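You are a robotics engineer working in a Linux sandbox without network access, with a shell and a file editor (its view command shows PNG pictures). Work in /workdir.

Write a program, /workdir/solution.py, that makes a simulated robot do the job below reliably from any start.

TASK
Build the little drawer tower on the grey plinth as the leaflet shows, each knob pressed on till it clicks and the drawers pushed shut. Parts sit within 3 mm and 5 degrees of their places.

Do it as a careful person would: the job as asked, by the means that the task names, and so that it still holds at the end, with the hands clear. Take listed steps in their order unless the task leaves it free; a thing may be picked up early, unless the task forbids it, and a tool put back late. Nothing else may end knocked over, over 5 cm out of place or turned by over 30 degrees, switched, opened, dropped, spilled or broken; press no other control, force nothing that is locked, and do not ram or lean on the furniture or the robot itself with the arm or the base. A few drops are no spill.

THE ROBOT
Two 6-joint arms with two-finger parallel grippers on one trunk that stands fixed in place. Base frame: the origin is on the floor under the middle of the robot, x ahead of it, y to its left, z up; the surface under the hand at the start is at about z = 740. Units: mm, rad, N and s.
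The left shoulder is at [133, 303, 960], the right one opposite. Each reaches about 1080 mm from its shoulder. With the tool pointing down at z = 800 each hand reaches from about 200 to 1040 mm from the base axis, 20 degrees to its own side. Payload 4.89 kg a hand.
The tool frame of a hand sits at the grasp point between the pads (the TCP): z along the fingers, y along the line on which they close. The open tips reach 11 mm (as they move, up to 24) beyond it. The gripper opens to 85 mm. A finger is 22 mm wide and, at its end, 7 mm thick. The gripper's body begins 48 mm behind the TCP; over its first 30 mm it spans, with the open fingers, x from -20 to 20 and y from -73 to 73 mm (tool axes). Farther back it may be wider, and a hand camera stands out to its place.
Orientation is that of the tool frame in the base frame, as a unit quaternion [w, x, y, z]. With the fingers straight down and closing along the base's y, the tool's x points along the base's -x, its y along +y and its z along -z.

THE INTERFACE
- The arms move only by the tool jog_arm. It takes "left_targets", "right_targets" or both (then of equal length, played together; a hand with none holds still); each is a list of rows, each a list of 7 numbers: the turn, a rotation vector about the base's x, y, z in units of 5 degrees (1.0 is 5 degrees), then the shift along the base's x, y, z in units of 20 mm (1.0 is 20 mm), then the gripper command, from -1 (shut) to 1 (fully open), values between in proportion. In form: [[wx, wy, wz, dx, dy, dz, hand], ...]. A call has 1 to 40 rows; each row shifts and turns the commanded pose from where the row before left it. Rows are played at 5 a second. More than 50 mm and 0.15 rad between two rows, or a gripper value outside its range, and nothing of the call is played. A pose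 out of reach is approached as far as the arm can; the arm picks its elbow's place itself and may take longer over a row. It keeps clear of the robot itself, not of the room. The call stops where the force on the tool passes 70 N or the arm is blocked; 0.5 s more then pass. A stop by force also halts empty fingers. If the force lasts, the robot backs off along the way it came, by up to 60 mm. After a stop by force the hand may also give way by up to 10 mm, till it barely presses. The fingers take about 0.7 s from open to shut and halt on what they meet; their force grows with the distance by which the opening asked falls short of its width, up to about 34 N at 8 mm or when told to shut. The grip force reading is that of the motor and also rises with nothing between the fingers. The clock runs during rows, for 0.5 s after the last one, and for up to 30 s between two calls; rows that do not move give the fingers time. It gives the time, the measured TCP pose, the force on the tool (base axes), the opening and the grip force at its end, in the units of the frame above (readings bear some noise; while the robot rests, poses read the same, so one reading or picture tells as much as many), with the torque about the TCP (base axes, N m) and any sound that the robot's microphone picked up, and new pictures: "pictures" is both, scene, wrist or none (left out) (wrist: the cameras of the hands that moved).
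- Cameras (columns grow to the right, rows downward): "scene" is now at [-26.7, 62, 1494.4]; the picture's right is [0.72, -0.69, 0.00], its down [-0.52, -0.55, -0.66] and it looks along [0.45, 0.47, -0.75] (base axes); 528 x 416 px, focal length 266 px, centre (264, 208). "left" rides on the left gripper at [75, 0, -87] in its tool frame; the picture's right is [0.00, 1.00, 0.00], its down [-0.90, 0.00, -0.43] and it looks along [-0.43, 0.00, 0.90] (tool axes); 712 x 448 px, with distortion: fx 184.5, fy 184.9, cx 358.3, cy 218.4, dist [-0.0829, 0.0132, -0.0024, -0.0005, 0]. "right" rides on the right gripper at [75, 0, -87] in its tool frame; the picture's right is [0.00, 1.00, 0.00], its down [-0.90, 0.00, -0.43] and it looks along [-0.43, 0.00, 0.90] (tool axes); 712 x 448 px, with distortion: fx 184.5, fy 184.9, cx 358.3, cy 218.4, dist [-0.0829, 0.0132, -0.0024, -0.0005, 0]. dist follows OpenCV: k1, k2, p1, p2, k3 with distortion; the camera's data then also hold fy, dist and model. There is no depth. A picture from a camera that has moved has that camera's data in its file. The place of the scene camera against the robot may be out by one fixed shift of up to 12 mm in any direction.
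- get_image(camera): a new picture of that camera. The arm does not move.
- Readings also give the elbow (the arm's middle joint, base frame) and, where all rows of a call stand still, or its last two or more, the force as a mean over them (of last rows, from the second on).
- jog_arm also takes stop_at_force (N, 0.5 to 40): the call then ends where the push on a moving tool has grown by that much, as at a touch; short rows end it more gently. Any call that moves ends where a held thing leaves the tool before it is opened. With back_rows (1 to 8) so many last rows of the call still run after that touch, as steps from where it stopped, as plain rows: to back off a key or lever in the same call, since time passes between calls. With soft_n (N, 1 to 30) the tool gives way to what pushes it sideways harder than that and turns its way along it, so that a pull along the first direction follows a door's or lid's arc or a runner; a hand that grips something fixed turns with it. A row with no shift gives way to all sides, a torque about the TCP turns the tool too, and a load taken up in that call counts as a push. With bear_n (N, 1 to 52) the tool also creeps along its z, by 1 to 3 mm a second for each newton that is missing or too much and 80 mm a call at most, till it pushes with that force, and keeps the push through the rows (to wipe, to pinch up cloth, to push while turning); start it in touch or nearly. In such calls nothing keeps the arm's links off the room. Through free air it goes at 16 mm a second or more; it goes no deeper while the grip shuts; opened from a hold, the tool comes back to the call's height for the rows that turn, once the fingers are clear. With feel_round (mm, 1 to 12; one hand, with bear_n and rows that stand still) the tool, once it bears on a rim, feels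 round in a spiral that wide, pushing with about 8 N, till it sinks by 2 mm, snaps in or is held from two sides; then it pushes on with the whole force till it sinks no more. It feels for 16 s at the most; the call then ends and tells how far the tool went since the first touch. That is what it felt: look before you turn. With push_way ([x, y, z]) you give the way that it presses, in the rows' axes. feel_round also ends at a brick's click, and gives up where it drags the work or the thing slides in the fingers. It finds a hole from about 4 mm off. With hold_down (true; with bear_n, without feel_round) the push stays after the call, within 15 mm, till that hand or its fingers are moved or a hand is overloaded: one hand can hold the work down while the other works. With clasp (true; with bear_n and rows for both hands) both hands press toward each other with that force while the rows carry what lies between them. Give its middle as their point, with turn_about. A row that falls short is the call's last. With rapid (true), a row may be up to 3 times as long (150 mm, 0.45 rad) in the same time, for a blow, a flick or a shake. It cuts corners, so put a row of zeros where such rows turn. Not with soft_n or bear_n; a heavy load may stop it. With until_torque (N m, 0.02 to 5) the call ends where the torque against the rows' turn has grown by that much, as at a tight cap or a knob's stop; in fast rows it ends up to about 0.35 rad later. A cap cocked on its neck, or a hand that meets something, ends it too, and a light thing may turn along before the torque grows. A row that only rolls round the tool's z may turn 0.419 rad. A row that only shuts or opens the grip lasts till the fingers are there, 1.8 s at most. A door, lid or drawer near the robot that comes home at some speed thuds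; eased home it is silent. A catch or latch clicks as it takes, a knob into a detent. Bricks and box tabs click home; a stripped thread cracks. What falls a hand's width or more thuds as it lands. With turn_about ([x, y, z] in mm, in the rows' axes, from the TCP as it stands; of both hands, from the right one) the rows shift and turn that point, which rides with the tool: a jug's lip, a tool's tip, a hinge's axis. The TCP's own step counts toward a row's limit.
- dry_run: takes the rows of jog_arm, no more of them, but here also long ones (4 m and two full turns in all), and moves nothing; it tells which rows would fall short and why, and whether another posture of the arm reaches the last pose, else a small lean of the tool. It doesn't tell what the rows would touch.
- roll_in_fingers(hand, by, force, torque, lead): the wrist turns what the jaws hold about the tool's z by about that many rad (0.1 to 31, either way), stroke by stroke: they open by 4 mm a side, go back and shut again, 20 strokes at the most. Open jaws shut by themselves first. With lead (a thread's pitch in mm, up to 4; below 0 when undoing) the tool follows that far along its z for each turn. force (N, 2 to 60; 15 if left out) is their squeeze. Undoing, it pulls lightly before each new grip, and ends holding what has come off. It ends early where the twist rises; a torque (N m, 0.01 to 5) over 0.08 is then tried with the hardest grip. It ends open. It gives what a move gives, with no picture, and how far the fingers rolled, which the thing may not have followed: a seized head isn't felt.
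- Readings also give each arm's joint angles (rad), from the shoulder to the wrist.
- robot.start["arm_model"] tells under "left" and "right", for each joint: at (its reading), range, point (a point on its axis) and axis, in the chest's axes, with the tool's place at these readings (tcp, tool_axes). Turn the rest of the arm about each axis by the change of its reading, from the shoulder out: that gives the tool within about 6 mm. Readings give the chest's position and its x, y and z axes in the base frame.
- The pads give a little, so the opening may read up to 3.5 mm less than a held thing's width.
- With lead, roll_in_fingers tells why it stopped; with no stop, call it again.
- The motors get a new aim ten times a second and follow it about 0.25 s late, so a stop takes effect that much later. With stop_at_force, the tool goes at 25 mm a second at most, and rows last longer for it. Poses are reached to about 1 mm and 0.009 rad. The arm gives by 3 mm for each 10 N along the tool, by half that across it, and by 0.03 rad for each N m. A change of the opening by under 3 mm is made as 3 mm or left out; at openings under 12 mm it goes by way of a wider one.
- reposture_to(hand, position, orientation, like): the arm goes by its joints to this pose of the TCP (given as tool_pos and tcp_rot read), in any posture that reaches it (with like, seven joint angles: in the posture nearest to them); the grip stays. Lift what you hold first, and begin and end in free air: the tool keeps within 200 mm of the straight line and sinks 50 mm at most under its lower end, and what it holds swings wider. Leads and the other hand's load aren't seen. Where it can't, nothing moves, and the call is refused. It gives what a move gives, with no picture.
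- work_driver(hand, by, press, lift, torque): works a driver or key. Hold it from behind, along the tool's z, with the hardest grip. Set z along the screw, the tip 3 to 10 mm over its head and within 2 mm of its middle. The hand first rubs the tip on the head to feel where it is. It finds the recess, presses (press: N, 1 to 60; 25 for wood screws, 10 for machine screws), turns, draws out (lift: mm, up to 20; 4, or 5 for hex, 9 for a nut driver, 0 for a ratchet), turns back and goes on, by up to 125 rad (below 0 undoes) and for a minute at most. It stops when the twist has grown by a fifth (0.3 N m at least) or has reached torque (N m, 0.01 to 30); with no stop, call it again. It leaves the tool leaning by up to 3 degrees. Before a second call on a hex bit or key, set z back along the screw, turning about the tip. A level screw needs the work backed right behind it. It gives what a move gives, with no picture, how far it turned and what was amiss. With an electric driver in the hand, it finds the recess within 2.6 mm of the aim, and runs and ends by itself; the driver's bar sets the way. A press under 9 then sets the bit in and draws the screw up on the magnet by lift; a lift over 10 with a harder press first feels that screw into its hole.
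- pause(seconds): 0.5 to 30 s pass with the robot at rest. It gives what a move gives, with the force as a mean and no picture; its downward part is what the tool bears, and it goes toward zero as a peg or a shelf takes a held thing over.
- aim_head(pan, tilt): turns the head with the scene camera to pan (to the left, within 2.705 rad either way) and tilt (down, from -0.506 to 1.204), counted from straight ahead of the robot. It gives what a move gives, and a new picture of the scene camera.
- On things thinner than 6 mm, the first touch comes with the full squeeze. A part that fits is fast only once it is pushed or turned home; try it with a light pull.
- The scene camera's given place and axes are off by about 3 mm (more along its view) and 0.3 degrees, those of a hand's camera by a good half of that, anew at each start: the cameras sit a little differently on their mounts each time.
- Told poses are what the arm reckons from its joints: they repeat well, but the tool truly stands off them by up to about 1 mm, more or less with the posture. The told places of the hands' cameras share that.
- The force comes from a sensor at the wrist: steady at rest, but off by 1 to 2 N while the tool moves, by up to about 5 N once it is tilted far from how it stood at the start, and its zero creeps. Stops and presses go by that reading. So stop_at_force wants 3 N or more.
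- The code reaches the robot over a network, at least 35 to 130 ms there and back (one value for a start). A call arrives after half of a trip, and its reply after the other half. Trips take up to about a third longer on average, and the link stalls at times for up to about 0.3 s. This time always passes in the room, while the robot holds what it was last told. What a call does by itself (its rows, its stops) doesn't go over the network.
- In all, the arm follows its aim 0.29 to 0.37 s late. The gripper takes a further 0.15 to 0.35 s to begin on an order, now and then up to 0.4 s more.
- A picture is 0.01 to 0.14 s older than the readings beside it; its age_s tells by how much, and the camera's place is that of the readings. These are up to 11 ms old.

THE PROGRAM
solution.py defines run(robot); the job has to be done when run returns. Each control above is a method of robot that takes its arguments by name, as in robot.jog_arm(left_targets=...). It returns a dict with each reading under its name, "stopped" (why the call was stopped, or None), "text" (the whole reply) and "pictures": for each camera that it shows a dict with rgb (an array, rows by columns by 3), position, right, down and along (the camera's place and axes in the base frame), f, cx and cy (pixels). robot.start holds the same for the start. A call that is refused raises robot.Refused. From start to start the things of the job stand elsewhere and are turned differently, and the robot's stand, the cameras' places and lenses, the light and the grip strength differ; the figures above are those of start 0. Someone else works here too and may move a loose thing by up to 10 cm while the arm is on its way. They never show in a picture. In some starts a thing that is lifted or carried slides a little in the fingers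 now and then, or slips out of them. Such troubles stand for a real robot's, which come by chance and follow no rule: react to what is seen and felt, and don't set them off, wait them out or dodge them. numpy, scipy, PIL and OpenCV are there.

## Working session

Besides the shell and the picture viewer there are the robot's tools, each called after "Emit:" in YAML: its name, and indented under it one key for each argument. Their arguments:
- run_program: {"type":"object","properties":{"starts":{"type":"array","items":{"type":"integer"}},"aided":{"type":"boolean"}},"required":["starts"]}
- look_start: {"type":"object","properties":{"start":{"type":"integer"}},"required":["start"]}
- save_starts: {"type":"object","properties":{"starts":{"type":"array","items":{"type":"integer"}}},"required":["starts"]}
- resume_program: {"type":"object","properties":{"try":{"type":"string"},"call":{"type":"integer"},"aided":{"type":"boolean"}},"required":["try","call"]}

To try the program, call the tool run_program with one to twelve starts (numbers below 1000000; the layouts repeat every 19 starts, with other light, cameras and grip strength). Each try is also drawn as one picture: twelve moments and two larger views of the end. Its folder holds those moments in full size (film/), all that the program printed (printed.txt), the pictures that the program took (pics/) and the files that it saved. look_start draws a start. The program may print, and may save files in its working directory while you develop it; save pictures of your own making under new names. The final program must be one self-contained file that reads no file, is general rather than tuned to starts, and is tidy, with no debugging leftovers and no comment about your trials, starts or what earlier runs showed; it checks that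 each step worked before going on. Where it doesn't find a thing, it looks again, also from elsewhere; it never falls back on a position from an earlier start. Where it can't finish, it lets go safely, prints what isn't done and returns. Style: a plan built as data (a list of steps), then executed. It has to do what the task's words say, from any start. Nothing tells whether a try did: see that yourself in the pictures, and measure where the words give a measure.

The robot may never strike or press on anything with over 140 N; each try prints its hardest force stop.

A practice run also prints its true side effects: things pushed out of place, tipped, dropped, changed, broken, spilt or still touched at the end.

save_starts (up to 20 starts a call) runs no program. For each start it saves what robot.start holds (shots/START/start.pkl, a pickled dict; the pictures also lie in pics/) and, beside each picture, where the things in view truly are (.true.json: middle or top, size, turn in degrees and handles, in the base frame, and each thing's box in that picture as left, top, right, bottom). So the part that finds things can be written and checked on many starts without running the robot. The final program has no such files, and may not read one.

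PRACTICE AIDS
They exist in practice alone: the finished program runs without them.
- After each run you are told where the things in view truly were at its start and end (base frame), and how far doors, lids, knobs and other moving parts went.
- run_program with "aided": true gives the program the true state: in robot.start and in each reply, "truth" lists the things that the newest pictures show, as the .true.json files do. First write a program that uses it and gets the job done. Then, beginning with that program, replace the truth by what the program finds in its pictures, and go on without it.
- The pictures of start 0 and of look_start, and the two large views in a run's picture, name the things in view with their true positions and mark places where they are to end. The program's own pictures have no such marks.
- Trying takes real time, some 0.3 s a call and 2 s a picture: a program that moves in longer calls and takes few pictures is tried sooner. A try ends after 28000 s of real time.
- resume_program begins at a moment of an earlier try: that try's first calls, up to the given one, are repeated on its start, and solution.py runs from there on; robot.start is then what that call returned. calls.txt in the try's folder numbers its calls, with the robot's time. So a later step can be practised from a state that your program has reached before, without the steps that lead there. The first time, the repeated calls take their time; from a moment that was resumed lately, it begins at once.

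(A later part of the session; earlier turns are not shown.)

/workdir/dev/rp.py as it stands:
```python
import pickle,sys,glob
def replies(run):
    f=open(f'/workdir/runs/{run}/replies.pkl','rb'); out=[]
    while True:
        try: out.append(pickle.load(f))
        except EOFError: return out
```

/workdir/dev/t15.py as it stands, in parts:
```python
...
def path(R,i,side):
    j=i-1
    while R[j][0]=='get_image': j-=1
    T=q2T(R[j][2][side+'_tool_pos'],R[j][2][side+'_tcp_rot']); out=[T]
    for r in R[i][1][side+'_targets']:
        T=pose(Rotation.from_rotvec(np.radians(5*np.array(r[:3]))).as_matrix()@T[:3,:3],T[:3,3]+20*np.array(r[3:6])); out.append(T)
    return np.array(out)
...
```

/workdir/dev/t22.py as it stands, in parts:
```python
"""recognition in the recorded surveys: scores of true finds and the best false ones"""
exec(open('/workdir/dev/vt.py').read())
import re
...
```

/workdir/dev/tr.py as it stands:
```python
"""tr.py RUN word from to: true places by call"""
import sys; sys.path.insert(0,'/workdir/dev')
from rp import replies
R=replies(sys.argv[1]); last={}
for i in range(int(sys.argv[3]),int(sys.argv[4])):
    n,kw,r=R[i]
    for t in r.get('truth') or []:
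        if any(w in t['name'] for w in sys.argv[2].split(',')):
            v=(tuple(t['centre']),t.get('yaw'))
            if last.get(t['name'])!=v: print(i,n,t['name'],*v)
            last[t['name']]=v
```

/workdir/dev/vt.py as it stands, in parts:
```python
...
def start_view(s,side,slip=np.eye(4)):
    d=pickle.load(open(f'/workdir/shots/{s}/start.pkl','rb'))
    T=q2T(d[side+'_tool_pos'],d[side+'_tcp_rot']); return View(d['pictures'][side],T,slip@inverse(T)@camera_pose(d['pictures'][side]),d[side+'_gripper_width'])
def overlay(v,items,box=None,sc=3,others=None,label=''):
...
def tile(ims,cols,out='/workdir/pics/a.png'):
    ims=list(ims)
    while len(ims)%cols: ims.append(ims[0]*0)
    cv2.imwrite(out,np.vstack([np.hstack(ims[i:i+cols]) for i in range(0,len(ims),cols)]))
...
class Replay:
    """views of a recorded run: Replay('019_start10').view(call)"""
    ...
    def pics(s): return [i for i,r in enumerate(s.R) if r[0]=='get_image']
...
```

```bash
cd /workdir && sed -n '/STEP stack frame 3/,/STEP stack frame 2/p' runs/023_start38/log.txt | head -50 | cut -c1-200; echo; sed -n '/STEP slide in teal/,/STEP push/p' runs/023_start52/log.txt | cut -c1-210
```

```text
STEP stack frame 3 1 frame 1 # 55
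  take frame 3 left 0.06 grip (50.2 6.6 47.9|119.3 119.3 -15.7) # 55
   sharpen frame 3 0.74 98 change (-1.0 0.3 -0.4|0.5 0.4 -0.0) [true off [ 0.5 -0.5  0.5] yaw -0.2]
   width 0.0 at (0.1 -0.0 -0.0|-0.2 0.2 0.0)
SETBACK 62 the fingers did not get hold of the frame 3
   still there? frame 2 0.66 (-0.3 -0.5 -0.1|0.2 0.1 -0.0)
   still there? top 0.54 (0.6 0.6 -1.5|-0.4 -0.1 -0.2)
   found frame 3 0.61 [453. 785. 764.] [-0.01  0.   -1.  ]
  refound frame 3 (453.0 784.7 790.1|132.1 121.8 -0.3) [true off [ 0.1 -0.5 -6.4] yaw -179.6]
  stopover None
SETBACK 68 there is no way to bring the frame 3 to the tower
   still there? frame 2 0.71 (-0.2 0.1 1.0|-0.1 -0.2 -0.1)
   still there? top 0.55 (1.1 -0.4 1.7|0.5 -0.7 -0.1)
   found frame 3 0.66 [453. 785. 770.] [ 0.   -0.01  1.  ]
  refound frame 3 (452.4 784.9 744.0|-0.3 0.3 -94.8) [true off [-0.4 -0.1  0.5] yaw 0.2]
   find tower 0.65 0.65 (-1.0 -0.1 -0.7|0.1 0.6 0.2) (-1.0 -0.1 -0.7|0.2 0.5 0.1)
   still there? pink drawer 0.63 (0.9 -0.2 0.8|-0.2 0.2 0.3)
   still there? teal drawer 0.59 (0.1 -0.4 0.2|0.2 0.1 -0.2)
  take frame 3 left 0.02 grip (50.2 0.4 45.9|127.3 -127.3 0.0) # 80
   sharpen frame 3 0.72 82 change (0.0 -0.2 0.3|0.2 0.1 0.1) [true off [-0.7 -0.2  0.8] yaw 0.3]
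   width 2.7 at (-0.4 0.1 -0.2|-0.1 0.2 -0.3)
   in hand frame 3 0.62 [0.62, 0.63, 0.62] 71 off (0.0 0.0 -0.1|-0.1 0.0 0.1) w 2.7
   in hand frame 3 0.60 [0.6, 0.6, 0.6] 71 off (-0.0 0.2 -0.1|-0.1 0.0 0.0) w 2.7
   vantage -0.29 [-55.  55.   0.   0.] # 88
   in hand frame 3 0.58 [0.58, 0.59, 0.58] 71 off (0.0 0.4 -0.0|-0.0 -0.0 0.1) w 2.7
   tower 0.68 0.68 75 change (1.1 -1.0 0.5|-0.1 0.1 0.0)  [true off [-0.  -1.2  0. ] yaw 0.2]
   in hand frame 3 0.56 [0.56, 0.57, 0.56] 71 off (0.1 0.3 0.1|-0.1 -0.0 0.1) w 2.7
   hover (-0.3 -0.1 10.0|-0.0 0.0 0.2)
      #95 stopped in row 7 (left hand): force's li | 
   seated (0.5 0.5 -0.1|-0.0 0.0 -0.3) [-0.2 -0.3  1.4]
   tower 0.77 0.76 34 change (0.6 -0.9 -0.2|0.1 -0.1 0.0)  [true off [ 0.7 -2.  -0.1] yaw 0.3]
   check frame 3 0.74 82 (-0.3 1.0 0.2|-0.6 0.2 -0.2) [0.12 0.12 0.26]
   colour 0.99
STEP stack frame 2 2 frame 3 # 98

STEP slide in teal drawer 1 top # 120
  stopover ('left', np.float64(2.7), '(770.8 257.7 852.0|-80.9 -46.7 46.7)')
  take teal drawer left 2.67 grip (39.0 1.4 20.4|0.0 127.3 127.3) # 120
   sharpen teal drawer 0.72 23 change (0.8 1.9 -0.9|-0.1 0.4 0.2) [true off [-1.   0.   0.4] yaw 0.0]
   width 40.7 at (-0.4 0.1 -0.1|-0.1 0.1 0.0)
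   in hand teal drawer 0.56 [0.56, 0.57, 0.56] 24 off (0.5 -0.5 0.1|-0.0 0.1 0.0) w 40.7
   in hand teal drawer 0.58 [0.58, 0.59, 0.58] 24 off (0.5 -0.6 0.1|-0.0 0.1 0.1) w 40.7
   in hand teal drawer 0.68 [0.67, 0.68, 0.67] 24 off (0.8 -0.4 0.1|-0.0 0.1 0.1) w 40.7
      #132 stopped in row 12 (left hand): force's l | 
  take teal drawer left 2.23 grip (46.9 25.9 42.3|-110.4 -110.4 -29.6) # 134
   sharpen teal drawer 0.40 68 change (-1.0 0.4 -1.4|0.1 0.2 0.1) [true off [ 0.1 -2.   0.1] yaw -0.2]
SETBACK 137 the teal drawer is not where it was
   find tower 0.4 0.4 (-0.4 0.4 -0.6|-0.2 -0.0 -0.2) (-0.5 0.4 -0.6|-0.3 -0.0 -0.2)
   found teal drawer 0.59 [754. 268. 800.] [ 0.01 -1.    0.  ]
  refound teal drawer (736.1 279.0 852.7|-53.2 90.1 -91.1) [true off [-0.3 -0.7  1.3] yaw -179.6]
  stopover ('left', np.float64(2.5), '(932.9 304.9 856.0|-73.7 -61.9 61.9)')
  take teal drawer left 2.53 grip (-39.0 1.4 20.4|-90.0 -0.0 -0.0) # 143
   sharpen teal drawer 0.63 23 change (0.4 0.8 0.1|-0.2 0.3 0.7) [true off [-0.4 -0.5  0.4] yaw -179.9]
   width 40.7 at (0.2 -0.1 0.0|-0.2 0.4 -0.0)
   in hand teal drawer 0.70 [0.7, 0.71, 0.7] 24 off (0.1 -0.5 -0.1|0.0 0.1 0.0) w 40.7
   in hand teal drawer 0.68 [0.68, 0.68, 0.68] 24 off (0.1 -0.4 -0.1|0.0 0.0 -0.0) w 40.7
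   in hand teal drawer 0.54 [0.55, 0.54, 0.54] 24 off (0.3 -0.6 -0.1|0.0 0.1 -0.1) w 40.7
      #155 stopped in row 12 (left hand): force's l | 
  take teal drawer left 1.94 grip (46.9 25.9 42.3|-110.4 -110.4 -29.6) # 157
   sharpen teal drawer 0.38 67 change (0.9 0.2 2.4|-0.0 -1.0 -0.0) [true off [-2.4  0.4  0.3] yaw -178.9]
SETBACK 160 the teal drawer is not where it was
   find tower 0.45 0.44 (0.5 -0.6 -0.2|-0.6 -0.2 0.3) (0.3 1.3 -1.0|0.1 -0.1 0.2)
   found teal drawer 0.48 [913. 309. 804.] [ 0. -1.  0.]
  refound teal drawer (893.0 312.4 856.9|-64.4 76.4 -76.9) [true off [ 0.2 -0.5  1.4] yaw -0.0]
  stopover ('left', np.float64(2.8), '(770.7 257.5 852.0|-80.9 -46.7 46.7)')
  take teal drawer left 2.77 grip (39.0 1.4 20.4|0.0 127.3 127.3) # 166
   sharpen teal drawer 0.56 23 change (0.5 0.9 -0.6|-0.1 -0.1 0.2) [true off [-0.6 -0.7  0.5] yaw 0.0]
   width 40.7 at (0.2 -0.1 0.0|-0.2 -0.1 -0.0)
   in hand teal drawer 0.52 [0.52, 0.53, 0.52] 24 off (-0.1 -0.3 0.0|-0.0 -0.0 -0.0) w 40.7
   in hand teal drawer 0.52 [0.53, 0.55, 0.53] 24 off (-0.1 -0.2 0.0|-0.0 -0.0 -0.0) w 40.7
   in hand teal drawer 0.71 [0.72, 0.72, 0.72] 24 off (0.1 -0.1 0.0|0.0 -0.0 -0.0) w 40.7
      #178 stopped in row 12 (left hand): force's l | 
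  take teal drawer left 2.3 grip (46.9 25.9 42.3|-110.4 -110.4 -29.6) # 180
   sharpen teal drawer 0.48 65 change (-0.8 0.6 -0.7|0.1 -1.1 -0.1) [true off [ 0.2 -1.5 -0.1] yaw 1.1]
   width 2.8 at (0.2 -0.1 -0.4|0.2 0.0 0.0)
   in hand teal drawer 0.41 [0.46, 0.44, 0.47] 59 off (-0.0 -0.8 0.4|0.0 0.0 -0.0) w 2.8
   SLID 0.24 0.43 (0.3 0.0 2.4|-0.1 6.0 0.1)
   in hand teal drawer 0.43 [0.43, 0.39, 0.42] 59 off (0.0 -0.0 -0.0|0.0 0.0 0.0) w 2.8
   vantage -0.6 [0. 0. 0. 0.] # 189
   in hand teal drawer 0.51 [0.55, 0.54, 0.55] 59 off (0.1 0.2 0.1|0.0 -0.0 -0.0) w 2.8
   tower 0.44 0.45 72 change (-0.3 1.2 -0.3|-0.0 -0.2 -0.8)  [true off [ 0.1 -1.  -0.8] yaw 179.3]
   SLID 0.49 0.55 (1.7 0.0 0.7|-0.1 -2.0 0.0)
   in hand teal drawer 0.55 [0.53, 0.55, 0.54] 59 off (0.0 0.0 0.0|0.0 -0.0 0.0) w 2.8
   ready (-0.2 10.6 -0.4|0.2 -0.3 0.1)
      #196 stopped in row 6 (left hand): force's li | 
SETBACK 197 the teal drawer did not go into its place
   vantage -0.58 [0. 0. 0. 0.] # 197
   in hand teal drawer 0.52 [0.54, 0.51, 0.52] 59 off (0.0 0.1 -0.2|-0.0 0.0 0.0) w 2.8
   tower 0.52 0.52 81 change (0.3 1.3 0.2|0.0 0.2 0.3)  [true off [ 0.8  0.  -0.6] yaw 179.6]
   in hand teal drawer 0.53 [0.55, 0.56, 0.53] 59 off (0.0 0.0 0.0|-0.0 0.0 0.0) w 2.8
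   ready (0.7 9.5 -0.2|-0.5 0.1 0.1)
      #204 stopped in row 6 (left hand): force's li | 
SETBACK 205 the teal drawer did not go into its place
   vantage -0.58 [0. 0. 0. 0.] # 205
   in hand teal drawer 0.53 [0.52, 0.53, 0.53] 59 off (0.0 0.0 0.0|0.0 0.0 0.0) w 2.8
   tower 0.52 0.52 84 change (-0.2 -0.5 -0.1|-0.0 0.1 0.2)  [true off [-0.5 -0.3 -0.6] yaw 179.8]
   in hand teal drawer 0.54 [0.55, 0.54, 0.54] 59 off (0.0 0.0 -0.0|0.0 -0.0 0.0) w 2.8
   ready (0.1 10.3 0.6|0.2 0.2 -0.1)
   in hand teal drawer 0.45 [0.51, 0.55, 0.51] 43 off (0.1 -0.9 -0.2|0.0 -0.0 0.1) w 2.8
   tower 0.38 0.33 88 change (0.4 0.7 -1.0|-0.1 -0.0 0.1)  [true off [ 0.1  0.2 -1.7] yaw 180.0]
   in 1.0 (0.7 -53.2 0.1|0.3 0.2 -0.0) [-0.5 -0.4 -0.6]
   SLID 0.43 0.52 (-3.0 0.0 -0.4|-0.0 0.8 -0.0)
   in hand teal drawer 0.52 [0.52, 0.47, 0.49] 16 off (0.0 0.0 0.0|-0.0 0.0 -0.0) w 2.8
   tower 0.41 0.39 30 change (-0.1 0.8 -0.0|0.0 -0.1 0.0)  [true off [-0.4  0.4 -0.7] yaw 179.9]
   tower 0.48 0.48 100 change (-0.4 0.3 0.2|-0.0 -0.0 0.2)  [true off [-0.6  0.8 -0.5] yaw -180.0]
   check teal drawer 0.55 32 (1.4 0.3 -1.1|1.0 -0.1 0.3) [0.28 0.21 0.83]
   colour 0.5
STEP push shut teal drawer 1 teal drawer # 218
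```

```bash
cd /workdir && cat > dev/t31.py <<'E'
"""full pictures of a run: python dev/t31.py RUN call,call,..  (next picture at or after each call)"""
exec(open('/workdir/dev/vt.py').read())
r=Replay(sys.argv[1]); ps=r.pics(); ims=[]
for c in eval(sys.argv[2]+','):
    i=next(p for p in ps if p>=c); im=np.ascontiguousarray(r.R[i][2]['pictures'][r.R[i][1]['camera']]['rgb'][...,::-1]); cv2.putText(im,f"{i} {r.R[i][1]['camera']}",(5,22),0,.7,(0,0,255),2); ims.append(im)
tile(ims,int(sys.argv[3]) if len(sys.argv)>3 else 2)
E
python dev/t31.py 023_start52 137,160,188,190,46,207
```

```text
(no output)
```

View /workdir/pics/a.png

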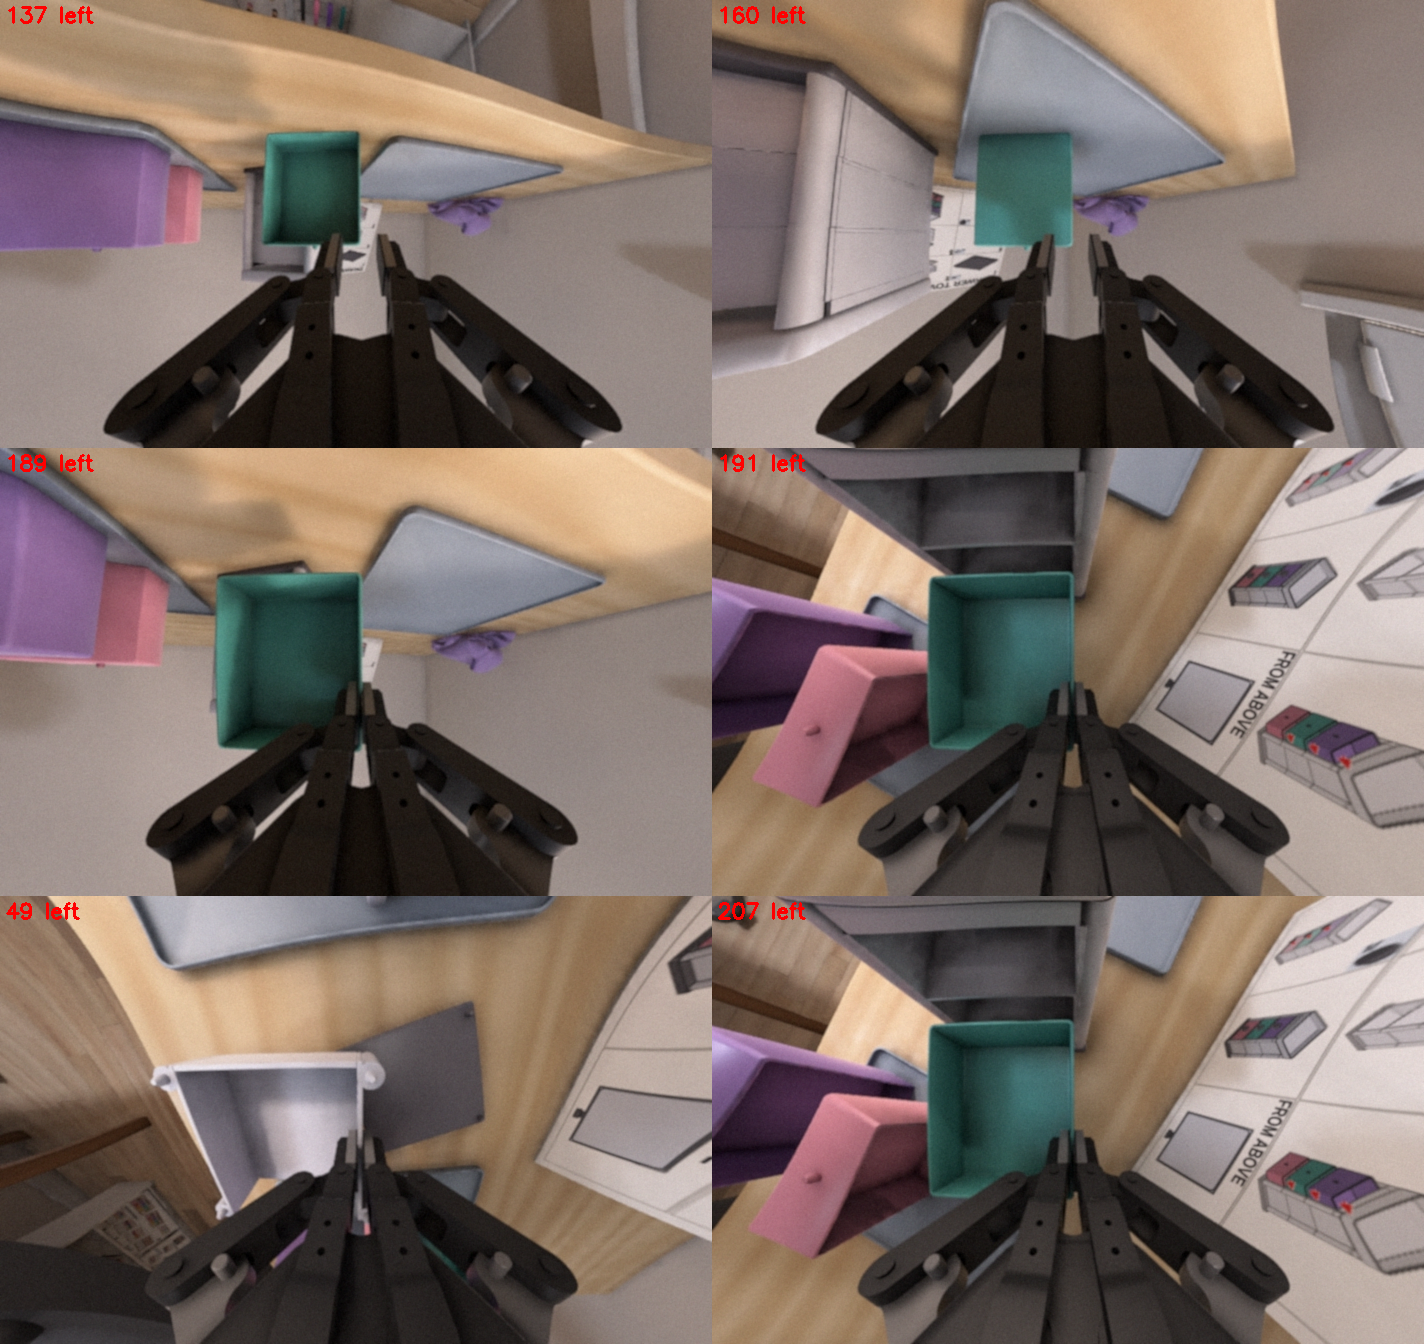

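```bash
cd /workdir && grep -h "sharpen" runs/02[0-3]_*/log.txt | awk '{for(i=1;i<=NF;i++) if($i ~ /^0\.[0-9]+$/){ if ($i<0.56) print $i, $0; break}}' | sort | cut -c1-150; echo; grep -h "still there" runs/02[0-3]_*/log.txt | awk '{for(i=1;i<=NF;i++) if($i ~ /^0\.[0-9]+$/){ if ($i<0.5) print $i, $0; break}}' | sort | awk 'NR%3==1' | cut -c1-150 | head -30; echo;  grep -H "   tower 0.[0-3]\|   tower 0.4[0-4]" runs/02[23]_*/log.txt | cut -c6-190 | head -50
```

```text
0.09    sharpen knob 2 0.09 8 change (-0.8 -0.6 0.9|-0.1 0.2 0.0) [true off [-20.6 -54.8  -0. ] yaw -48.0]
0.10    sharpen knob 1 0.10 8 change (2.7 -1.5 2.1|-1.1 0.5 0.0) [true off [ 1.2 16.9 -0. ] yaw -87.0]
0.16    sharpen knob 2 0.16 8 change (-0.6 2.4 0.0|0.0 0.0 0.0) [true off [0.4 2.9 0. ] yaw 51.0]
0.24    sharpen frame 2 0.24 84 change (-0.8 2.5 0.2|0.0 0.1 0.1) [true off [2.1 0.5 0.5] yaw 0.4]
0.24    sharpen pink drawer 0.24 68 change (0.9 0.8 7.5|-0.5 -0.3 0.1) [true off [79.2  3.1 14.2] yaw -1.0]
0.24    sharpen pink drawer 0.24 75 change (0.3 -4.9 5.8|-1.9 -1.0 2.0) [true off [-1.9 25.  -8.5] yaw -161.1]
0.24    sharpen pink drawer 0.24 79 change (1.6 0.2 -6.4|0.1 -1.0 0.2) [true off [ 57.1 -11.8  15. ] yaw -2.2]
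0.28    sharpen pink drawer 0.28 31 change (0.0 -3.3 0.3|-0.3 0.0 -1.7) [true off [-17.5   3.9  -5.9] yaw 5.5]
0.30    sharpen frame 3 0.30 86 change (7.6 -3.0 -0.3|0.1 -0.1 1.1) [true off [-7.9 -3.3  0.8] yaw 1.6]
0.31    sharpen knob 3 0.31 8 change (2.4 1.0 0.2|0.1 0.2 -0.0) [true off [ -0.2 -10.4   0. ] yaw -77.0]
0.35    sharpen frame 2 0.35 107 change (-16.8 -8.4 0.0|-0.0 0.1 0.1) [true off [ 5.8 17.8  1. ] yaw -0.0]
0.38    sharpen teal drawer 0.38 67 change (0.9 0.2 2.4|-0.0 -1.0 -0.0) [true off [-2.4  0.4  0.3] yaw -178.9]
0.40    sharpen teal drawer 0.40 68 change (-1.0 0.4 -1.4|0.1 0.2 0.1) [true off [ 0.1 -2.   0.1] yaw -0.2]
0.44    sharpen teal drawer 0.44 75 change (-3.2 -0.2 -0.3|0.1 0.2 0.1) [true off [ 0.8 -0.5  0.7] yaw -0.2]
0.46    sharpen pink drawer 0.46 81 change (1.1 0.1 -1.5|-0.1 0.8 0.0) [true off [0.2 1.1 1.1] yaw -179.6]
0.48    sharpen teal drawer 0.48 65 change (-0.8 0.6 -0.7|0.1 -1.1 -0.1) [true off [ 0.2 -1.5 -0.1] yaw 1.1]
0.49    sharpen pink drawer 0.49 69 change (0.1 0.0 -0.2|-0.0 0.8 -0.0) [true off [ 1.  -1.1  0.9] yaw -179.8]
0.50    sharpen pink drawer 0.50 69 change (-0.1 -0.2 -0.4|0.2 0.4 0.0) [true off [ 0.3 -1.4  0.9] yaw -179.8]
0.50    sharpen pink drawer 0.50 70 change (0.2 -0.2 -0.4|-0.1 0.8 0.0) [true off [ 1.  -0.7  0.7] yaw 179.7]
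0.50    sharpen pink drawer 0.50 80 change (-0.2 1.6 2.1|0.2 0.4 0.3) [true off [-0.9  0.3  1.2] yaw 179.3]
0.50    sharpen top 0.50 94 change (-1.5 1.3 1.3|1.8 1.4 0.1) [true off [-0.6 -0.7  0.3] yaw -179.8]
0.51    sharpen pink drawer 0.51 69 change (-0.2 -0.1 -0.7|0.0 0.7 0.0) [true off [ 0.5 -1.2  0.9] yaw 179.9]
0.51    sharpen pink drawer 0.51 70 change (-0.1 0.1 0.0|-0.1 0.5 -0.0) [true off [ 0.1 -1.2  0.7] yaw 179.7]
0.53    sharpen frame 3 0.53 109 change (-0.0 0.2 -1.0|0.2 0.2 0.2) [true off [-0.5  0.   0.7] yaw -0.4]
0.53    sharpen pink drawer 0.53 44 change (-5.8 -0.1 0.2|0.2 3.7 -4.4) [true off [  3.8  -0.7 -19.5] yaw 3.7]

0.0    still there? purple drawer 0.0 (-6.3 1.9 6.1|0.4 -0.1 -1.8)
0.12    still there? knob 2 0.12 (2.2 -2.1 -0.5|0.0 0.0 -0.0)
0.24    still there? purple drawer 0.24 (-2.0 -5.1 -1.3|-0.1 -1.4 -0.7)
0.36    still there? pink drawer 0.36 (11.2 2.4 -2.7|1.1 0.5 4.0)
0.39    still there? knob 2 0.39 (-0.6 0.6 -0.7|-0.1 -0.2 -0.0)
0.41    still there? knob 2 0.41 (-0.1 0.3 0.5|0.0 -0.5 -0.0)
0.42    still there? knob 2 0.42 (-0.4 -0.1 0.3|-0.0 -0.1 0.0)
0.43    still there? knob 2 0.43 (0.0 0.2 -0.4|-0.5 0.1 -0.0)
0.46    still there? knob 1 0.46 (0.7 0.2 -0.8|0.1 0.0 -0.0)
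0.47    still there? knob 2 0.47 (0.3 -0.1 1.2|0.1 -0.1 -0.1)
0.47    still there? pink drawer 0.47 (2.6 0.0 0.1|-0.2 -1.0 0.5)
0.48    still there? pink drawer 0.48 (-0.8 1.0 -1.9|-0.1 0.2 -0.8)
0.49    still there? pink drawer 0.49 (0.6 -1.7 -0.1|-0.9 0.3 1.3)

022_start21/log.txt:   tower 0.39 0.39 96 change (0.0 0.6 0.3|-0.1 -0.2 0.2)  [true off [-1.5 -0.6  1. ] yaw 179.9]
022_start22/log.txt:   tower 0.39 0.42 104 change (-2.5 -0.2 0.1|-0.1 0.4 0.3)  [true off [-1.   2.  -0.4] yaw -0.3]
022_start24/log.txt:   tower 0.31 0.31 10 change (-0.6 -0.6 -0.4|-0.1 0.0 -0.3)  [true off [-1.4 -0.5 -1.1] yaw 179.6]
022_start24/log.txt:   tower 0.41 0.41 19 change (-0.0 1.0 0.1|-0.1 -0.1 -0.1)  [true off [-1.2  0.4 -0.9] yaw -179.4]
022_start28/log.txt:   tower 0.43 0.46 84 change (3.5 -10.0 0.8|-0.1 0.0 -0.2)  [true off [8.6 3.4 0.6] yaw -90.1]
022_start30/log.txt:   tower 0.44 0.45 15 change (-0.1 0.7 0.2|-0.0 -0.0 -0.5)  [true off [0.1 0.4 0.1] yaw -0.5]
022_start30/log.txt:   tower 0.39 0.52 17 change (-1.5 -0.2 0.3|0.0 0.1 -0.3) (-4.3 -1.9 -0.7|0.1 0.0 2.6) [true off [0.3 2.1 2.3] yaw -1.0]
022_start30/log.txt:   tower 0.44 0.50 13 change (-3.1 -0.4 0.5|0.2 0.0 -1.3) (-11.9 0.6 0.3|0.2 0.0 -1.0) [true off [1.8 2.2 2.3] yaw -1.6]
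022_start35/log.txt:   tower 0.42 0.49 18 change (1.3 -1.2 0.4|-0.2 0.1 -0.5) (2.4 -3.9 -0.1|-0.2 0.1 -1.8) [true off [ 1.3 -0.1  0.1] yaw 179.2]
023_start38/log.txt:   tower 0.42 0.42 7 change (1.0 -1.2 -0.4|0.0 0.1 0.5)  [true off [ 0.6  0.5 -1.5] yaw 0.4]
023_start45/log.txt:   tower 0.00 0.00 0 change (0.0 0.0 -1.0|0.1 -0.1 -0.0)  [true off [-0.2 -1.2 -0.5] yaw -179.4]
023_start52/log.txt:   tower 0.44 0.45 72 change (-0.3 1.2 -0.3|-0.0 -0.2 -0.8)  [true off [ 0.1 -1.  -0.8] yaw 179.3]
023_start52/log.txt:   tower 0.38 0.33 88 change (0.4 0.7 -1.0|-0.1 -0.0 0.1)  [true off [ 0.1  0.2 -1.7] yaw 180.0]
023_start52/log.txt:   tower 0.41 0.39 30 change (-0.1 0.8 -0.0|0.0 -0.1 0.0)  [true off [-0.4  0.4 -0.7] yaw 179.9]
```

```bash
cd /workdir && sed -n '/STEP stack frame 1/,/STEP stack frame [23]/p' runs/023_start52/log.txt | cut -c1-170 | tail -n +3; sed -n '/STEP slide in purple/,/STEP push/p' runs/023_start45/log.txt | cut -c1-170;  sed -n '/STEP stack top/,/STEP slide/p' runs/023_start45/log.txt | cut -c1-170 | tail -14; sed -n '/STEP press on knob 2/,/STEP press on knob 3/p' runs/023_start47/log.txt | cut -c1-200
```

```text
  take frame 1 left 0.1 grip (50.2 0.4 45.9|127.3 127.3 0.0) # 30
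   sharpen frame 1 0.74 93 change (0.3 -0.4 -0.2|0.1 0.3 -0.1) [true off [ 0.2 -0.2  0.5] yaw -0.1]
   width 2.8 at (0.1 -0.3 -0.6|-0.0 0.4 0.1)
   in hand frame 1 0.67 [0.68, 0.67, 0.67] 85 off (-0.1 -0.1 0.2|0.1 -0.0 -0.0) w 2.8
   in hand frame 1 0.55 [0.56, 0.56, 0.56] 85 off (-0.0 -0.1 0.2|0.1 -0.0 -0.1) w 2.8
   vantage -0.3 [110.   0.   0.   0.] # 39
   in hand frame 1 0.58 [0.61, 0.61, 0.61] 84 off (-0.0 -0.2 -2.2|-0.5 -0.1 0.0) w 2.8
   tower 0.68 0.68 30 change (0.9 -0.1 -0.9|0.0 -0.0 -0.5)  [true off [-0.8  0.7 -1.4] yaw 0.1]
   in hand frame 1 0.57 [0.6, 0.6, 0.59] 84 off (-0.0 -0.2 -2.1|-0.6 -0.1 0.0) w 2.8
   hover (-0.5 -0.2 9.8|0.1 0.2 0.3)
      #46 stopped in row 4 (left hand): force's li | 
   seated (0.0 -0.0 7.3|0.1 0.2 0.2) [ 0.  -0.1  0. ]
SETBACK 47 the frame 1 did not go into its place
   vantage -0.28 [110.   0.   0. -20.] # 47
   in hand frame 1 0.58 [0.6, 0.6, 0.6] 84 off (-0.0 -0.2 -2.2|-0.6 -0.1 0.0) w 2.8
   tower 0.69 0.69 32 change (-0.2 -0.1 0.2|-0.0 0.0 -0.2)  [true off [-0.5  0.7 -1.2] yaw -0.0]
   in hand frame 1 0.58 [0.6, 0.6, 0.6] 84 off (-0.0 -0.1 -2.2|-0.6 -0.1 0.0) w 2.8
   hover (-0.2 0.3 10.1|0.1 -0.0 -0.3)
      #54 stopped in row 4 (left hand): force's li | 
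   seated (0.0 0.3 7.8|0.1 0.1 -0.3) [-0.2  0.   1.3]
SETBACK 55 the frame 1 did not go into its place
   vantage -0.25 [110.   0.   0. -20.] # 55
   SLID 0.33 0.62 (0.6 -0.1 6.3|-0.0 -2.0 -0.1)
   in hand frame 1 0.62 [0.62, 0.61, 0.62] 82 off (-0.0 0.0 -0.0|-0.0 -0.0 -0.0) w 2.8
   tower 0.73 0.72 32 change (-0.1 -0.1 -0.0|0.0 -0.0 0.1)  [true off [-0.3  0.7 -1.3] yaw 0.0]
   in hand frame 1 0.58 [0.58, 0.58, 0.59] 82 off (-0.1 -0.0 -0.1|-0.0 -0.0 -0.0) w 2.8
   hover (-0.1 -0.3 9.8|-0.0 -0.2 0.1)
      #62 stopped in row 8 (left hand): force's li | 
   seated (-0.0 -0.3 0.3|-0.1 -0.0 0.0) [ 0.5 -0.1  0.2]
   tower 0.62 0.62 98 change (-0.7 -1.6 0.9|-0.0 0.1 -0.2)  [true off [-0.2 -0.1 -0.4] yaw 179.4]
   check frame 1 0.69 90 (-0.0 0.4 0.2|0.3 0.2 0.0) [0.14 0.09 0.33]
   colour 0.97
STEP stack frame 2 1 frame 1 # 66
STEP slide in purple drawer 2 top # 190
  take purple drawer right 1.08 grip (46.9 20.9 47.7|-100.8 100.8 41.8) # 190
   sharpen purple drawer 0.65 50 change (-1.9 1.7 -1.6|0.1 0.1 -0.7) [true off [-1.2  0.5  0.6] yaw 0.0]
   width 2.7 at (0.2 0.5 -0.2|0.4 0.2 0.1)
   in hand purple drawer 0.72 [0.73, 0.73, 0.73] 37 off (-0.1 -0.5 1.1|-0.1 0.1 0.0) w 2.7
   in hand purple drawer 0.71 [0.71, 0.71, 0.64] 37 off (-0.1 -0.5 1.1|-0.1 0.1 0.0) w 2.7
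   vantage -0.66 [-55. 110.  90.   0.] # 199
   in hand purple drawer 0.75 [0.76, 0.74, 0.76] 36 off (0.0 -0.9 1.5|0.1 0.0 0.0) w 2.7
   tower 0.58 0.57 191 change (-0.7 -0.1 0.4|-0.1 0.0 0.3)  [true off [-1.  -0.2 -0.5] yaw -179.7]
   in hand purple drawer 0.59 [0.7, 0.7, 0.7] 37 off (-0.0 -0.4 0.7|-0.2 -0.0 0.0) w 2.7
   ready (-0.5 10.7 -0.3|0.1 -0.2 0.0)
      #206 stopped in row 6 (right hand): force's l | 
SETBACK 207 the purple drawer did not go into its place
   vantage -0.63 [  0. 110.  90.   0.] # 207
   in hand purple drawer 0.74 [0.75, 0.73, 0.75] 37 off (0.0 -0.9 1.4|0.0 0.0 0.0) w 2.7
   tower 0.59 0.60 181 change (-0.1 0.4 -0.2|-0.3 0.0 0.2)  [true off [-1.  -0.7 -0.7] yaw -179.5]
   SLID 0.59 0.71 (-0.4 -0.0 -1.8|-0.0 -0.1 -0.0)
   in hand purple drawer 0.71 [0.71, 0.7, 0.71] 36 off (0.0 0.0 0.0|-0.0 -0.0 0.0) w 2.7
   ready (0.1 9.0 0.0|-0.3 0.1 0.3)
      #214 stopped in row 6 (right hand): force's l | 
SETBACK 215 the purple drawer did not go into its place
   vantage -0.66 [-55. 110.  90.   0.] # 215
   in hand purple drawer 0.76 [0.76, 0.76, 0.76] 36 off (0.0 -0.1 -0.0|-0.1 -0.0 0.0) w 2.7
   tower 0.58 0.59 191 change (0.1 -0.2 -0.7|0.2 0.0 0.1)  [true off [-0.9 -0.9 -1.4] yaw -179.4]
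   in hand purple drawer 0.70 [0.7, 0.69, 0.7] 36 off (0.0 -0.1 -0.0|-0.0 0.0 0.0) w 2.7
   ready (0.1 10.1 -0.7|0.3 -0.1 0.0)
      #222 stopped in row 5 (right hand): force's l | 
SETBACK 223 the purple drawer did not go into its place
   in hand purple drawer 0.67 [0.67, 0.64, 0.67] 37 off (-0.1 0.1 -0.2|-0.2 -0.0 -0.0) w 2.7
   in hand purple drawer 0.71 [0.72, 0.72, 0.72] 37 off (-0.0 0.2 -0.4|-0.2 -0.0 -0.0) w 2.7
   in hand purple drawer 0.75 [0.75, 0.75, 0.75] 37 off (0.0 0.0 -0.3|-0.3 -0.1 0.0) w 2.7
   find tower 0.62 0.62 (0.2 1.8 -0.0|-0.2 -0.1 0.0) (0.2 1.8 0.0|-0.2 -0.1 0.0)
   vantage -0.57 [-110.   55.    0.   20.] # 229
   in hand purple drawer 0.61 [0.63, 0.65, 0.63] 37 off (-0.0 0.2 -0.3|-0.1 0.0 0.0) w 2.7
   tower 0.61 0.61 170 change (0.5 0.2 -1.0|0.0 -0.1 0.0)  [true off [-0.4  0.5 -1.5] yaw -179.3]
   in hand purple drawer 0.68 [0.71, 0.69, 0.71] 37 off (0.1 -0.1 -0.0|-0.1 0.0 0.0) w 2.7
   ready (-0.1 10.1 -0.8|0.0 -0.3 0.1)
   in hand purple drawer 0.72 [0.72, 0.72, 0.72] 36 off (0.1 0.0 0.0|0.1 0.0 0.0) w 2.7
   tower 0.66 0.66 63 change (0.3 -1.9 0.7|-0.0 -0.0 -0.7)  [true off [-1.  -1.3 -0.8] yaw 180.0]
   in 0.6 (0.7 -53.9 1.3|0.3 -0.3 0.1) [-0.7 -0.3  0.9]
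   in hand purple drawer 0.66 [0.67, 0.69, 0.67] 32 off (0.1 -0.1 0.0|0.0 0.0 0.0) w 2.7
   tower 0.61 0.61 106 change (0.2 -0.2 -0.0|-0.0 -0.1 -0.1)  [true off [-0.4  0.2 -1.5] yaw -179.4]
   tower 0.64 0.64 122 change (-1.0 -0.2 -0.4|0.1 0.0 -0.4)  [true off [-1.4  0.5 -1.9] yaw -179.9]
   check purple drawer 0.69 38 (2.4 0.6 1.6|-0.7 0.5 0.6) [0.19 0.46 0.3 ]
   colour 0.99
STEP push shut purple drawer 2 purple drawer # 242
   in hand top 0.66 [0.66, 0.67, 0.66] 71 off (-0.1 0.2 -0.6|0.0 0.1 0.0) w 2.7
   vantage -0.23 [ 55. 110.   0.   0.] # 103
   in hand top 0.69 [0.69, 0.72, 0.69] 71 off (-0.2 0.2 -1.1|0.1 0.1 -0.0) w 2.7
   tower 0.70 0.70 88 change (0.6 -1.2 0.7|-0.1 0.1 0.1)  [true off [-0.2 -1.2  0.5] yaw -179.4]
   in hand top 0.62 [0.62, 0.65, 0.62] 71 off (-0.1 0.1 -1.3|0.1 0.1 -0.0) w 2.7
   hover (-0.1 -0.4 9.7|0.0 0.0 -0.2)
   seated (0.1 0.1 -1.8|0.2 -0.2 -0.0) [-2.6  0.6  3.5]
   tower 0.00 0.00 0 change (0.0 0.0 -1.0|0.1 -0.1 -0.0)  [true off [-0.2 -1.2 -0.5] yaw -179.4]
SETBACK 114 the tower is not where it was
   find tower 0.31 0.29 (-0.8 1.6 -2.2|0.4 -0.2 0.0) (1.6 1.8 -2.4|0.4 -1.0 0.4)
   still there? pink drawer 0.67 (-0.7 -0.0 1.0|-0.5 -0.1 -0.8)
   found top 0.64 [829. 124. 901.] [-0.01 -0.01  1.  ]
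  refound top (829.0 124.2 888.2|-0.3 0.4 -27.5) [true off [ 0.1 -0.8  0.5] yaw -179.5]
STEP slide in teal drawer 1 top # 120
STEP press on knob 2 1 teal drawer # 209
  take knob 2 left 4.5 grip (-9.4 0.0 27.5|166.3 0.0 68.9) # 211
   sharpen knob 2 0.75 7 change (-0.7 0.1 -0.4|0.3 0.4 0.0) [true off [ 0.1 -0.3  0. ] yaw -89.9]
   width 20.8 at (0.2 0.5 0.4|0.1 0.3 0.1)
   in hand knob 2 0.73 [0.74, 0.74, 0.74] 4 off (0.4 -0.0 0.1|-0.0 -0.0 0.0) w 20.8
   in hand knob 2 0.89 [0.9, 0.9, 0.9] 4 off (0.3 -0.0 0.0|-0.0 -0.0 0.0) w 20.8
   vantage -0.67 [-110.   55.    0.   20.] # 219
   in hand knob 2 0.90 [0.91, 0.91, 0.91] 4 off (0.3 0.0 0.0|-0.0 -0.0 -0.0) w 20.8
   tower 0.48 0.47 218 change (-0.3 -0.4 0.3|0.2 -0.3 -1.1)  [true off [-1.3 -2.  -0.3] yaw -0.3]
      #225 stopped in row 9 (right hand): force's l | 
   hold (1.6 -0.0 1.2|0.2 -1.9 0.0) [-1.9 -2.9 32.3]
   in hand knob 2 0.70 [0.71, 0.7, 0.7] 4 off (0.3 0.0 0.0|-0.0 0.0 -0.0) w 20.8
   tower 0.60 0.60 97 change (-0.1 -1.0 0.2|0.0 0.1 0.3)  [true off [-0.9 -1.  -0.1] yaw 0.0]
   check teal drawer 0.78 8 (0.1 -0.2 0.1|-0.1 0.1 -0.0) [0.39 0.42 0.29]
   ready (-0.6 -0.3 10.9|-0.2 -0.0 0.0)
      #231 stopped in row 13 (left hand): force's l | heard: snap
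   pressed (-0.5 -0.2 1.2|-0.6 -0.4 0.1) [ 0.7 -0.5 -0.8] True
SETBACK 235 the right hand did not arrive
   find tower 0.6 0.6 (-0.6 -0.1 -0.5|-0.3 -0.0 -0.1) (-0.6 -0.1 -0.5|-0.3 -0.0 -0.1)
   found knob 2 0.47 [566. 568. 820.] [-1.  0. -0.]
  refound knob 2 (564.0 560.1 819.8|-56.6 76.7 56.4) [true off [-0.7 -1.3  0.8] yaw -97.2]
STEP press on knob 3 2 purple drawer # 243
```

```bash
cd /workdir && python - <<'E'
import sys; sys.path.insert(0,'dev')
from rp import replies
import numpy as np
R=replies('023_start47')
for i in (224,225,226,233,234,235):
    n,kw,r=R[i]; print(i,n,{k:(np.round(np.sum(v,0),2).tolist(),len(v)) if 'targets' in k else v for k,v in kw.items()}); print('   ',r.get('right_tool_pos'),r.get('right_tcp_rot'),r.get('right_contact_force'),r.get('right_joint angles'),r.get('stopped'))
E
cat dev/t20.py | head -30; python dev/tr.py 023_start52 frame 34 62
```

```text
224 jog_arm {'right_targets': ([2.17, -2.9, 13.94, -15.26, 49.28, -9.06, -34.0], 34)}
    [544.2, 497.3, 956.3] [0.275, -0.548, 0.764, 0.202] [-0.1, -1.2, -0.2] [0.902, 1.255, 0.0, 0.346, 2.265, 1.346, -0.264] None
225 jog_arm {'right_targets': ([-0.0, -0.03, 0.02, -0.01, -0.0, -1.74, -9.0], 9), 'stop_at_force': 5.0}
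    [544.2, 497.1, 925.4] [0.277, -0.548, 0.763, 0.203] [-0.3, -1.2, 0.5] [0.902, 1.264, 0.0, 0.408, 2.342, 1.346, -0.264] stopped in row 9 (right hand): the force on the tool changed by as much as was asked; the commanded pose now lies on the row's line, as far along as the tool got
226 jog_arm {'right_targets': ([0.0, 0.0, 0.0, 0.0, 0.0, 0.0, -5.0], 5), 'bear_n': 35, 'hold_down': True, 'push_way': [0, 0, -1]}
    [543.9, 496.8, 924.9] [0.29, -0.546, 0.758, 0.209] [-1.9, -2.9, 32.3] [0.902, 1.25, 0.0, 0.459, 2.409, 1.342, -0.264] None
233 jog_arm {'left_targets': ([0.0, 0.0, 0.0, 1.65, 2.05, 2.31, -0.92], 6)}
    [544.2, 497.0, 924.9] [0.291, -0.546, 0.757, 0.21] [-1.0, -2.5, 34.2] [0.901, 1.251, 0.0, 0.457, 2.41, 1.34, -0.264] None
234 get_image {'camera': 'left'}
    None None None None None
235 jog_arm {'right_targets': ([0.0, 0.0, 0.0, 0.0, 0.0, 2.25, -7.0], 7)}
    [544.4, 497.5, 944.6] [0.275, -0.549, 0.763, 0.202] [-0.6, -0.8, -0.4] [0.902, 1.26, 0.0, 0.367, 2.292, 1.347, -0.267] None
exec(open('/workdir/dev/vt.py').read())
D=pickle.load(open('/workdir/data/held.pkl','rb'))
def old(shape,view,grip):
    guess=view.tool@inverse(grip)
    axes = aim(view.tool[:3, 1], centre_of(shape, guess) - view.eye)[:3, :3]
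    shows = 0.05 if shape is KNOB else 1.0
    return [fit(shape, guess, [view], (mm * shows, mm, 0.08), (0.1, 0.1, degrees * shows), (), axes, rounds) for mm, degrees, rounds in ((0.7, 0.2, 3), (4, 5, 4), (9, 14, 6))]
def new(shape,view,grip):
    guess=view.tool@inverse(grip)
    axes = aim(view.tool[:3, 1], centre_of(shape, guess) - view.eye)[:3, :3]
    shows = 0.05 if shape is KNOB else 1.0
    tips=carry(view.tool,np.array([[0,0,fingertip(view.opening)-8]]))[0]
    return [fit(shape, guess, [view], (mm * shows, mm, 0.08), np.multiply((sag, sag, degrees), shows), (), axes, rounds, tips) for mm, degrees, sag, rounds in H]
H=eval(sys.argv[2]) if len(sys.argv)>2 else None
method=globals()[sys.argv[1]]
E=[]
for run,S in D.items():
    for name,grip,pics in S:
        if 'knob' in name: continue
        shape=shape_of(name); row=[]
        for i,pic,tool,lens,w,c in pics:
            view=View(pic,tool,lens,w); best,*others=method(shape,view,grip); tag=''
            for k,found in enumerate(others):
                slide = np.abs(carry(found.pose, shape.corners) - carry(best.pose, shape.corners)).max()
                if found.support > best.support + (0.05 if slide > 2 else 0.12): best,grip,tag=found,inverse(found.pose)@tool,'abcd'[k]
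            e=np.linalg.norm(centre_of(shape,best.pose)-c); E.append(e); row.append((e,best.support,tag))
        if any(t for *_,t in row) or max(e for e,*_ in row)>3: print(run[4:],name[:6],' '.join(f'{e:.1f}/{s*100:.0f}{t}' for e,s,t in row[:16]))
print(np.percentile(E,[50,75,90,95,99]))
34 jog_arm tower frame (890.0, 347.0, 770.0) -135.0
34 jog_arm tower frame (998.0, 455.0, 770.0) -135.0
34 jog_arm tower frame (998.0, 240.0, 770.0) -135.0
34 jog_arm frame tray (998.0, 347.0, 745.0) -135.0
35 jog_arm tower frame (890.0, 347.0, 770.0) -135.0
35 jog_arm tower frame (998.0, 455.0, 770.0) -135.0
35 jog_arm tower frame (998.0, 240.0, 770.0) -135.0
36 jog_arm tower frame (891.0, 348.0, 770.0) -135.0
36 jog_arm tower frame (998.0, 455.0, 770.0) -135.0
36 jog_arm tower frame (998.0, 240.0, 770.0) -135.0
37 get_image tower frame (891.0, 348.0, 771.0) -135.0
37 get_image tower frame (998.0, 455.0, 770.0) -135.0
37 get_image tower frame (998.0, 240.0, 770.0) -135.0
38 jog_arm tower frame (890.0, 348.0, 840.0) -135.0
38 jog_arm tower frame (998.0, 455.0, 770.0) -135.0
38 jog_arm tower frame (998.0, 240.0, 770.0) -135.0
39 get_image tower frame (890.0, 348.0, 840.0) -135.0
39 get_image tower frame (998.0, 455.0, 770.0) -135.0
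39 get_image tower frame (998.0, 240.0, 770.0) -135.0
40 jog_arm tower frame (740.0, 169.0, 809.0) -31.0
40 jog_arm tower frame (998.0, 455.0, 770.0) -135.0
40 jog_arm tower frame (998.0, 240.0, 770.0) -135.0
41 get_image tower frame (740.0, 169.0, 809.0) -31.0
41 get_image tower frame (998.0, 240.0, 770.0) -135.0
42 jog_arm tower frame (834.0, 113.0, 801.0) -32.0
42 jog_arm tower frame (998.0, 240.0, 770.0) -135.0
43 get_image tower frame (834.0, 113.0, 801.0) -32.0
43 get_image tower frame (998.0, 240.0, 770.0) -135.0
44 jog_arm tower frame (834.0, 113.0, 790.0) -32.0
44 jog_arm tower frame (998.0, 240.0, 770.0) -135.0
45 jog_arm tower frame (833.0, 112.0, 786.0) -31.0
45 jog_arm tower frame (998.0, 240.0, 770.0) -135.0
46 jog_arm tower frame (834.0, 112.0, 783.0) -32.0
46 jog_arm tower frame (998.0, 240.0, 770.0) -135.0
47 jog_arm tower frame (834.0, 112.0, 802.0) -32.0
47 jog_arm tower frame (998.0, 240.0, 770.0) -135.0
48 jog_arm tower frame (751.0, 183.0, 810.0) -52.0
48 jog_arm tower frame (998.0, 240.0, 770.0) -135.0
49 get_image tower frame (751.0, 183.0, 810.0) -52.0
49 get_image tower frame (998.0, 240.0, 770.0) -135.0
50 jog_arm tower frame (834.0, 113.0, 802.0) -32.0
50 jog_arm tower frame (998.0, 240.0, 770.0) -135.0
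51 get_image tower frame (834.0, 114.0, 802.0) -32.0
51 get_image tower frame (998.0, 240.0, 770.0) -135.0
52 jog_arm tower frame (834.0, 113.0, 791.0) -32.0
52 jog_arm tower frame (998.0, 240.0, 770.0) -135.0
53 jog_arm tower frame (834.0, 114.0, 785.0) -32.0
53 jog_arm tower frame (998.0, 240.0, 770.0) -135.0
54 jog_arm tower frame (834.0, 114.0, 783.0) -32.0
54 jog_arm tower frame (998.0, 240.0, 770.0) -135.0
55 jog_arm tower frame (834.0, 113.0, 801.0) -32.0
55 jog_arm tower frame (998.0, 240.0, 770.0) -135.0
56 jog_arm tower frame (751.0, 184.0, 806.0) -52.0
56 jog_arm tower frame (998.0, 240.0, 770.0) -135.0
57 get_image tower frame (751.0, 183.0, 806.0) -52.0
57 get_image tower frame (998.0, 240.0, 770.0) -135.0
58 jog_arm tower frame (834.0, 111.0, 802.0) -32.0
58 jog_arm tower frame (998.0, 240.0, 770.0) -135.0
59 get_image tower frame (834.0, 111.0, 802.0) -32.0
59 get_image tower frame (998.0, 240.0, 770.0) -135.0
60 jog_arm tower frame (834.0, 111.0, 791.0) -32.0
60 jog_arm tower frame (998.0, 240.0, 770.0) -135.0
61 jog_arm tower frame (833.0, 111.0, 786.0) -32.0
61 jog_arm tower frame (998.0, 240.0, 770.0) -135.0
```

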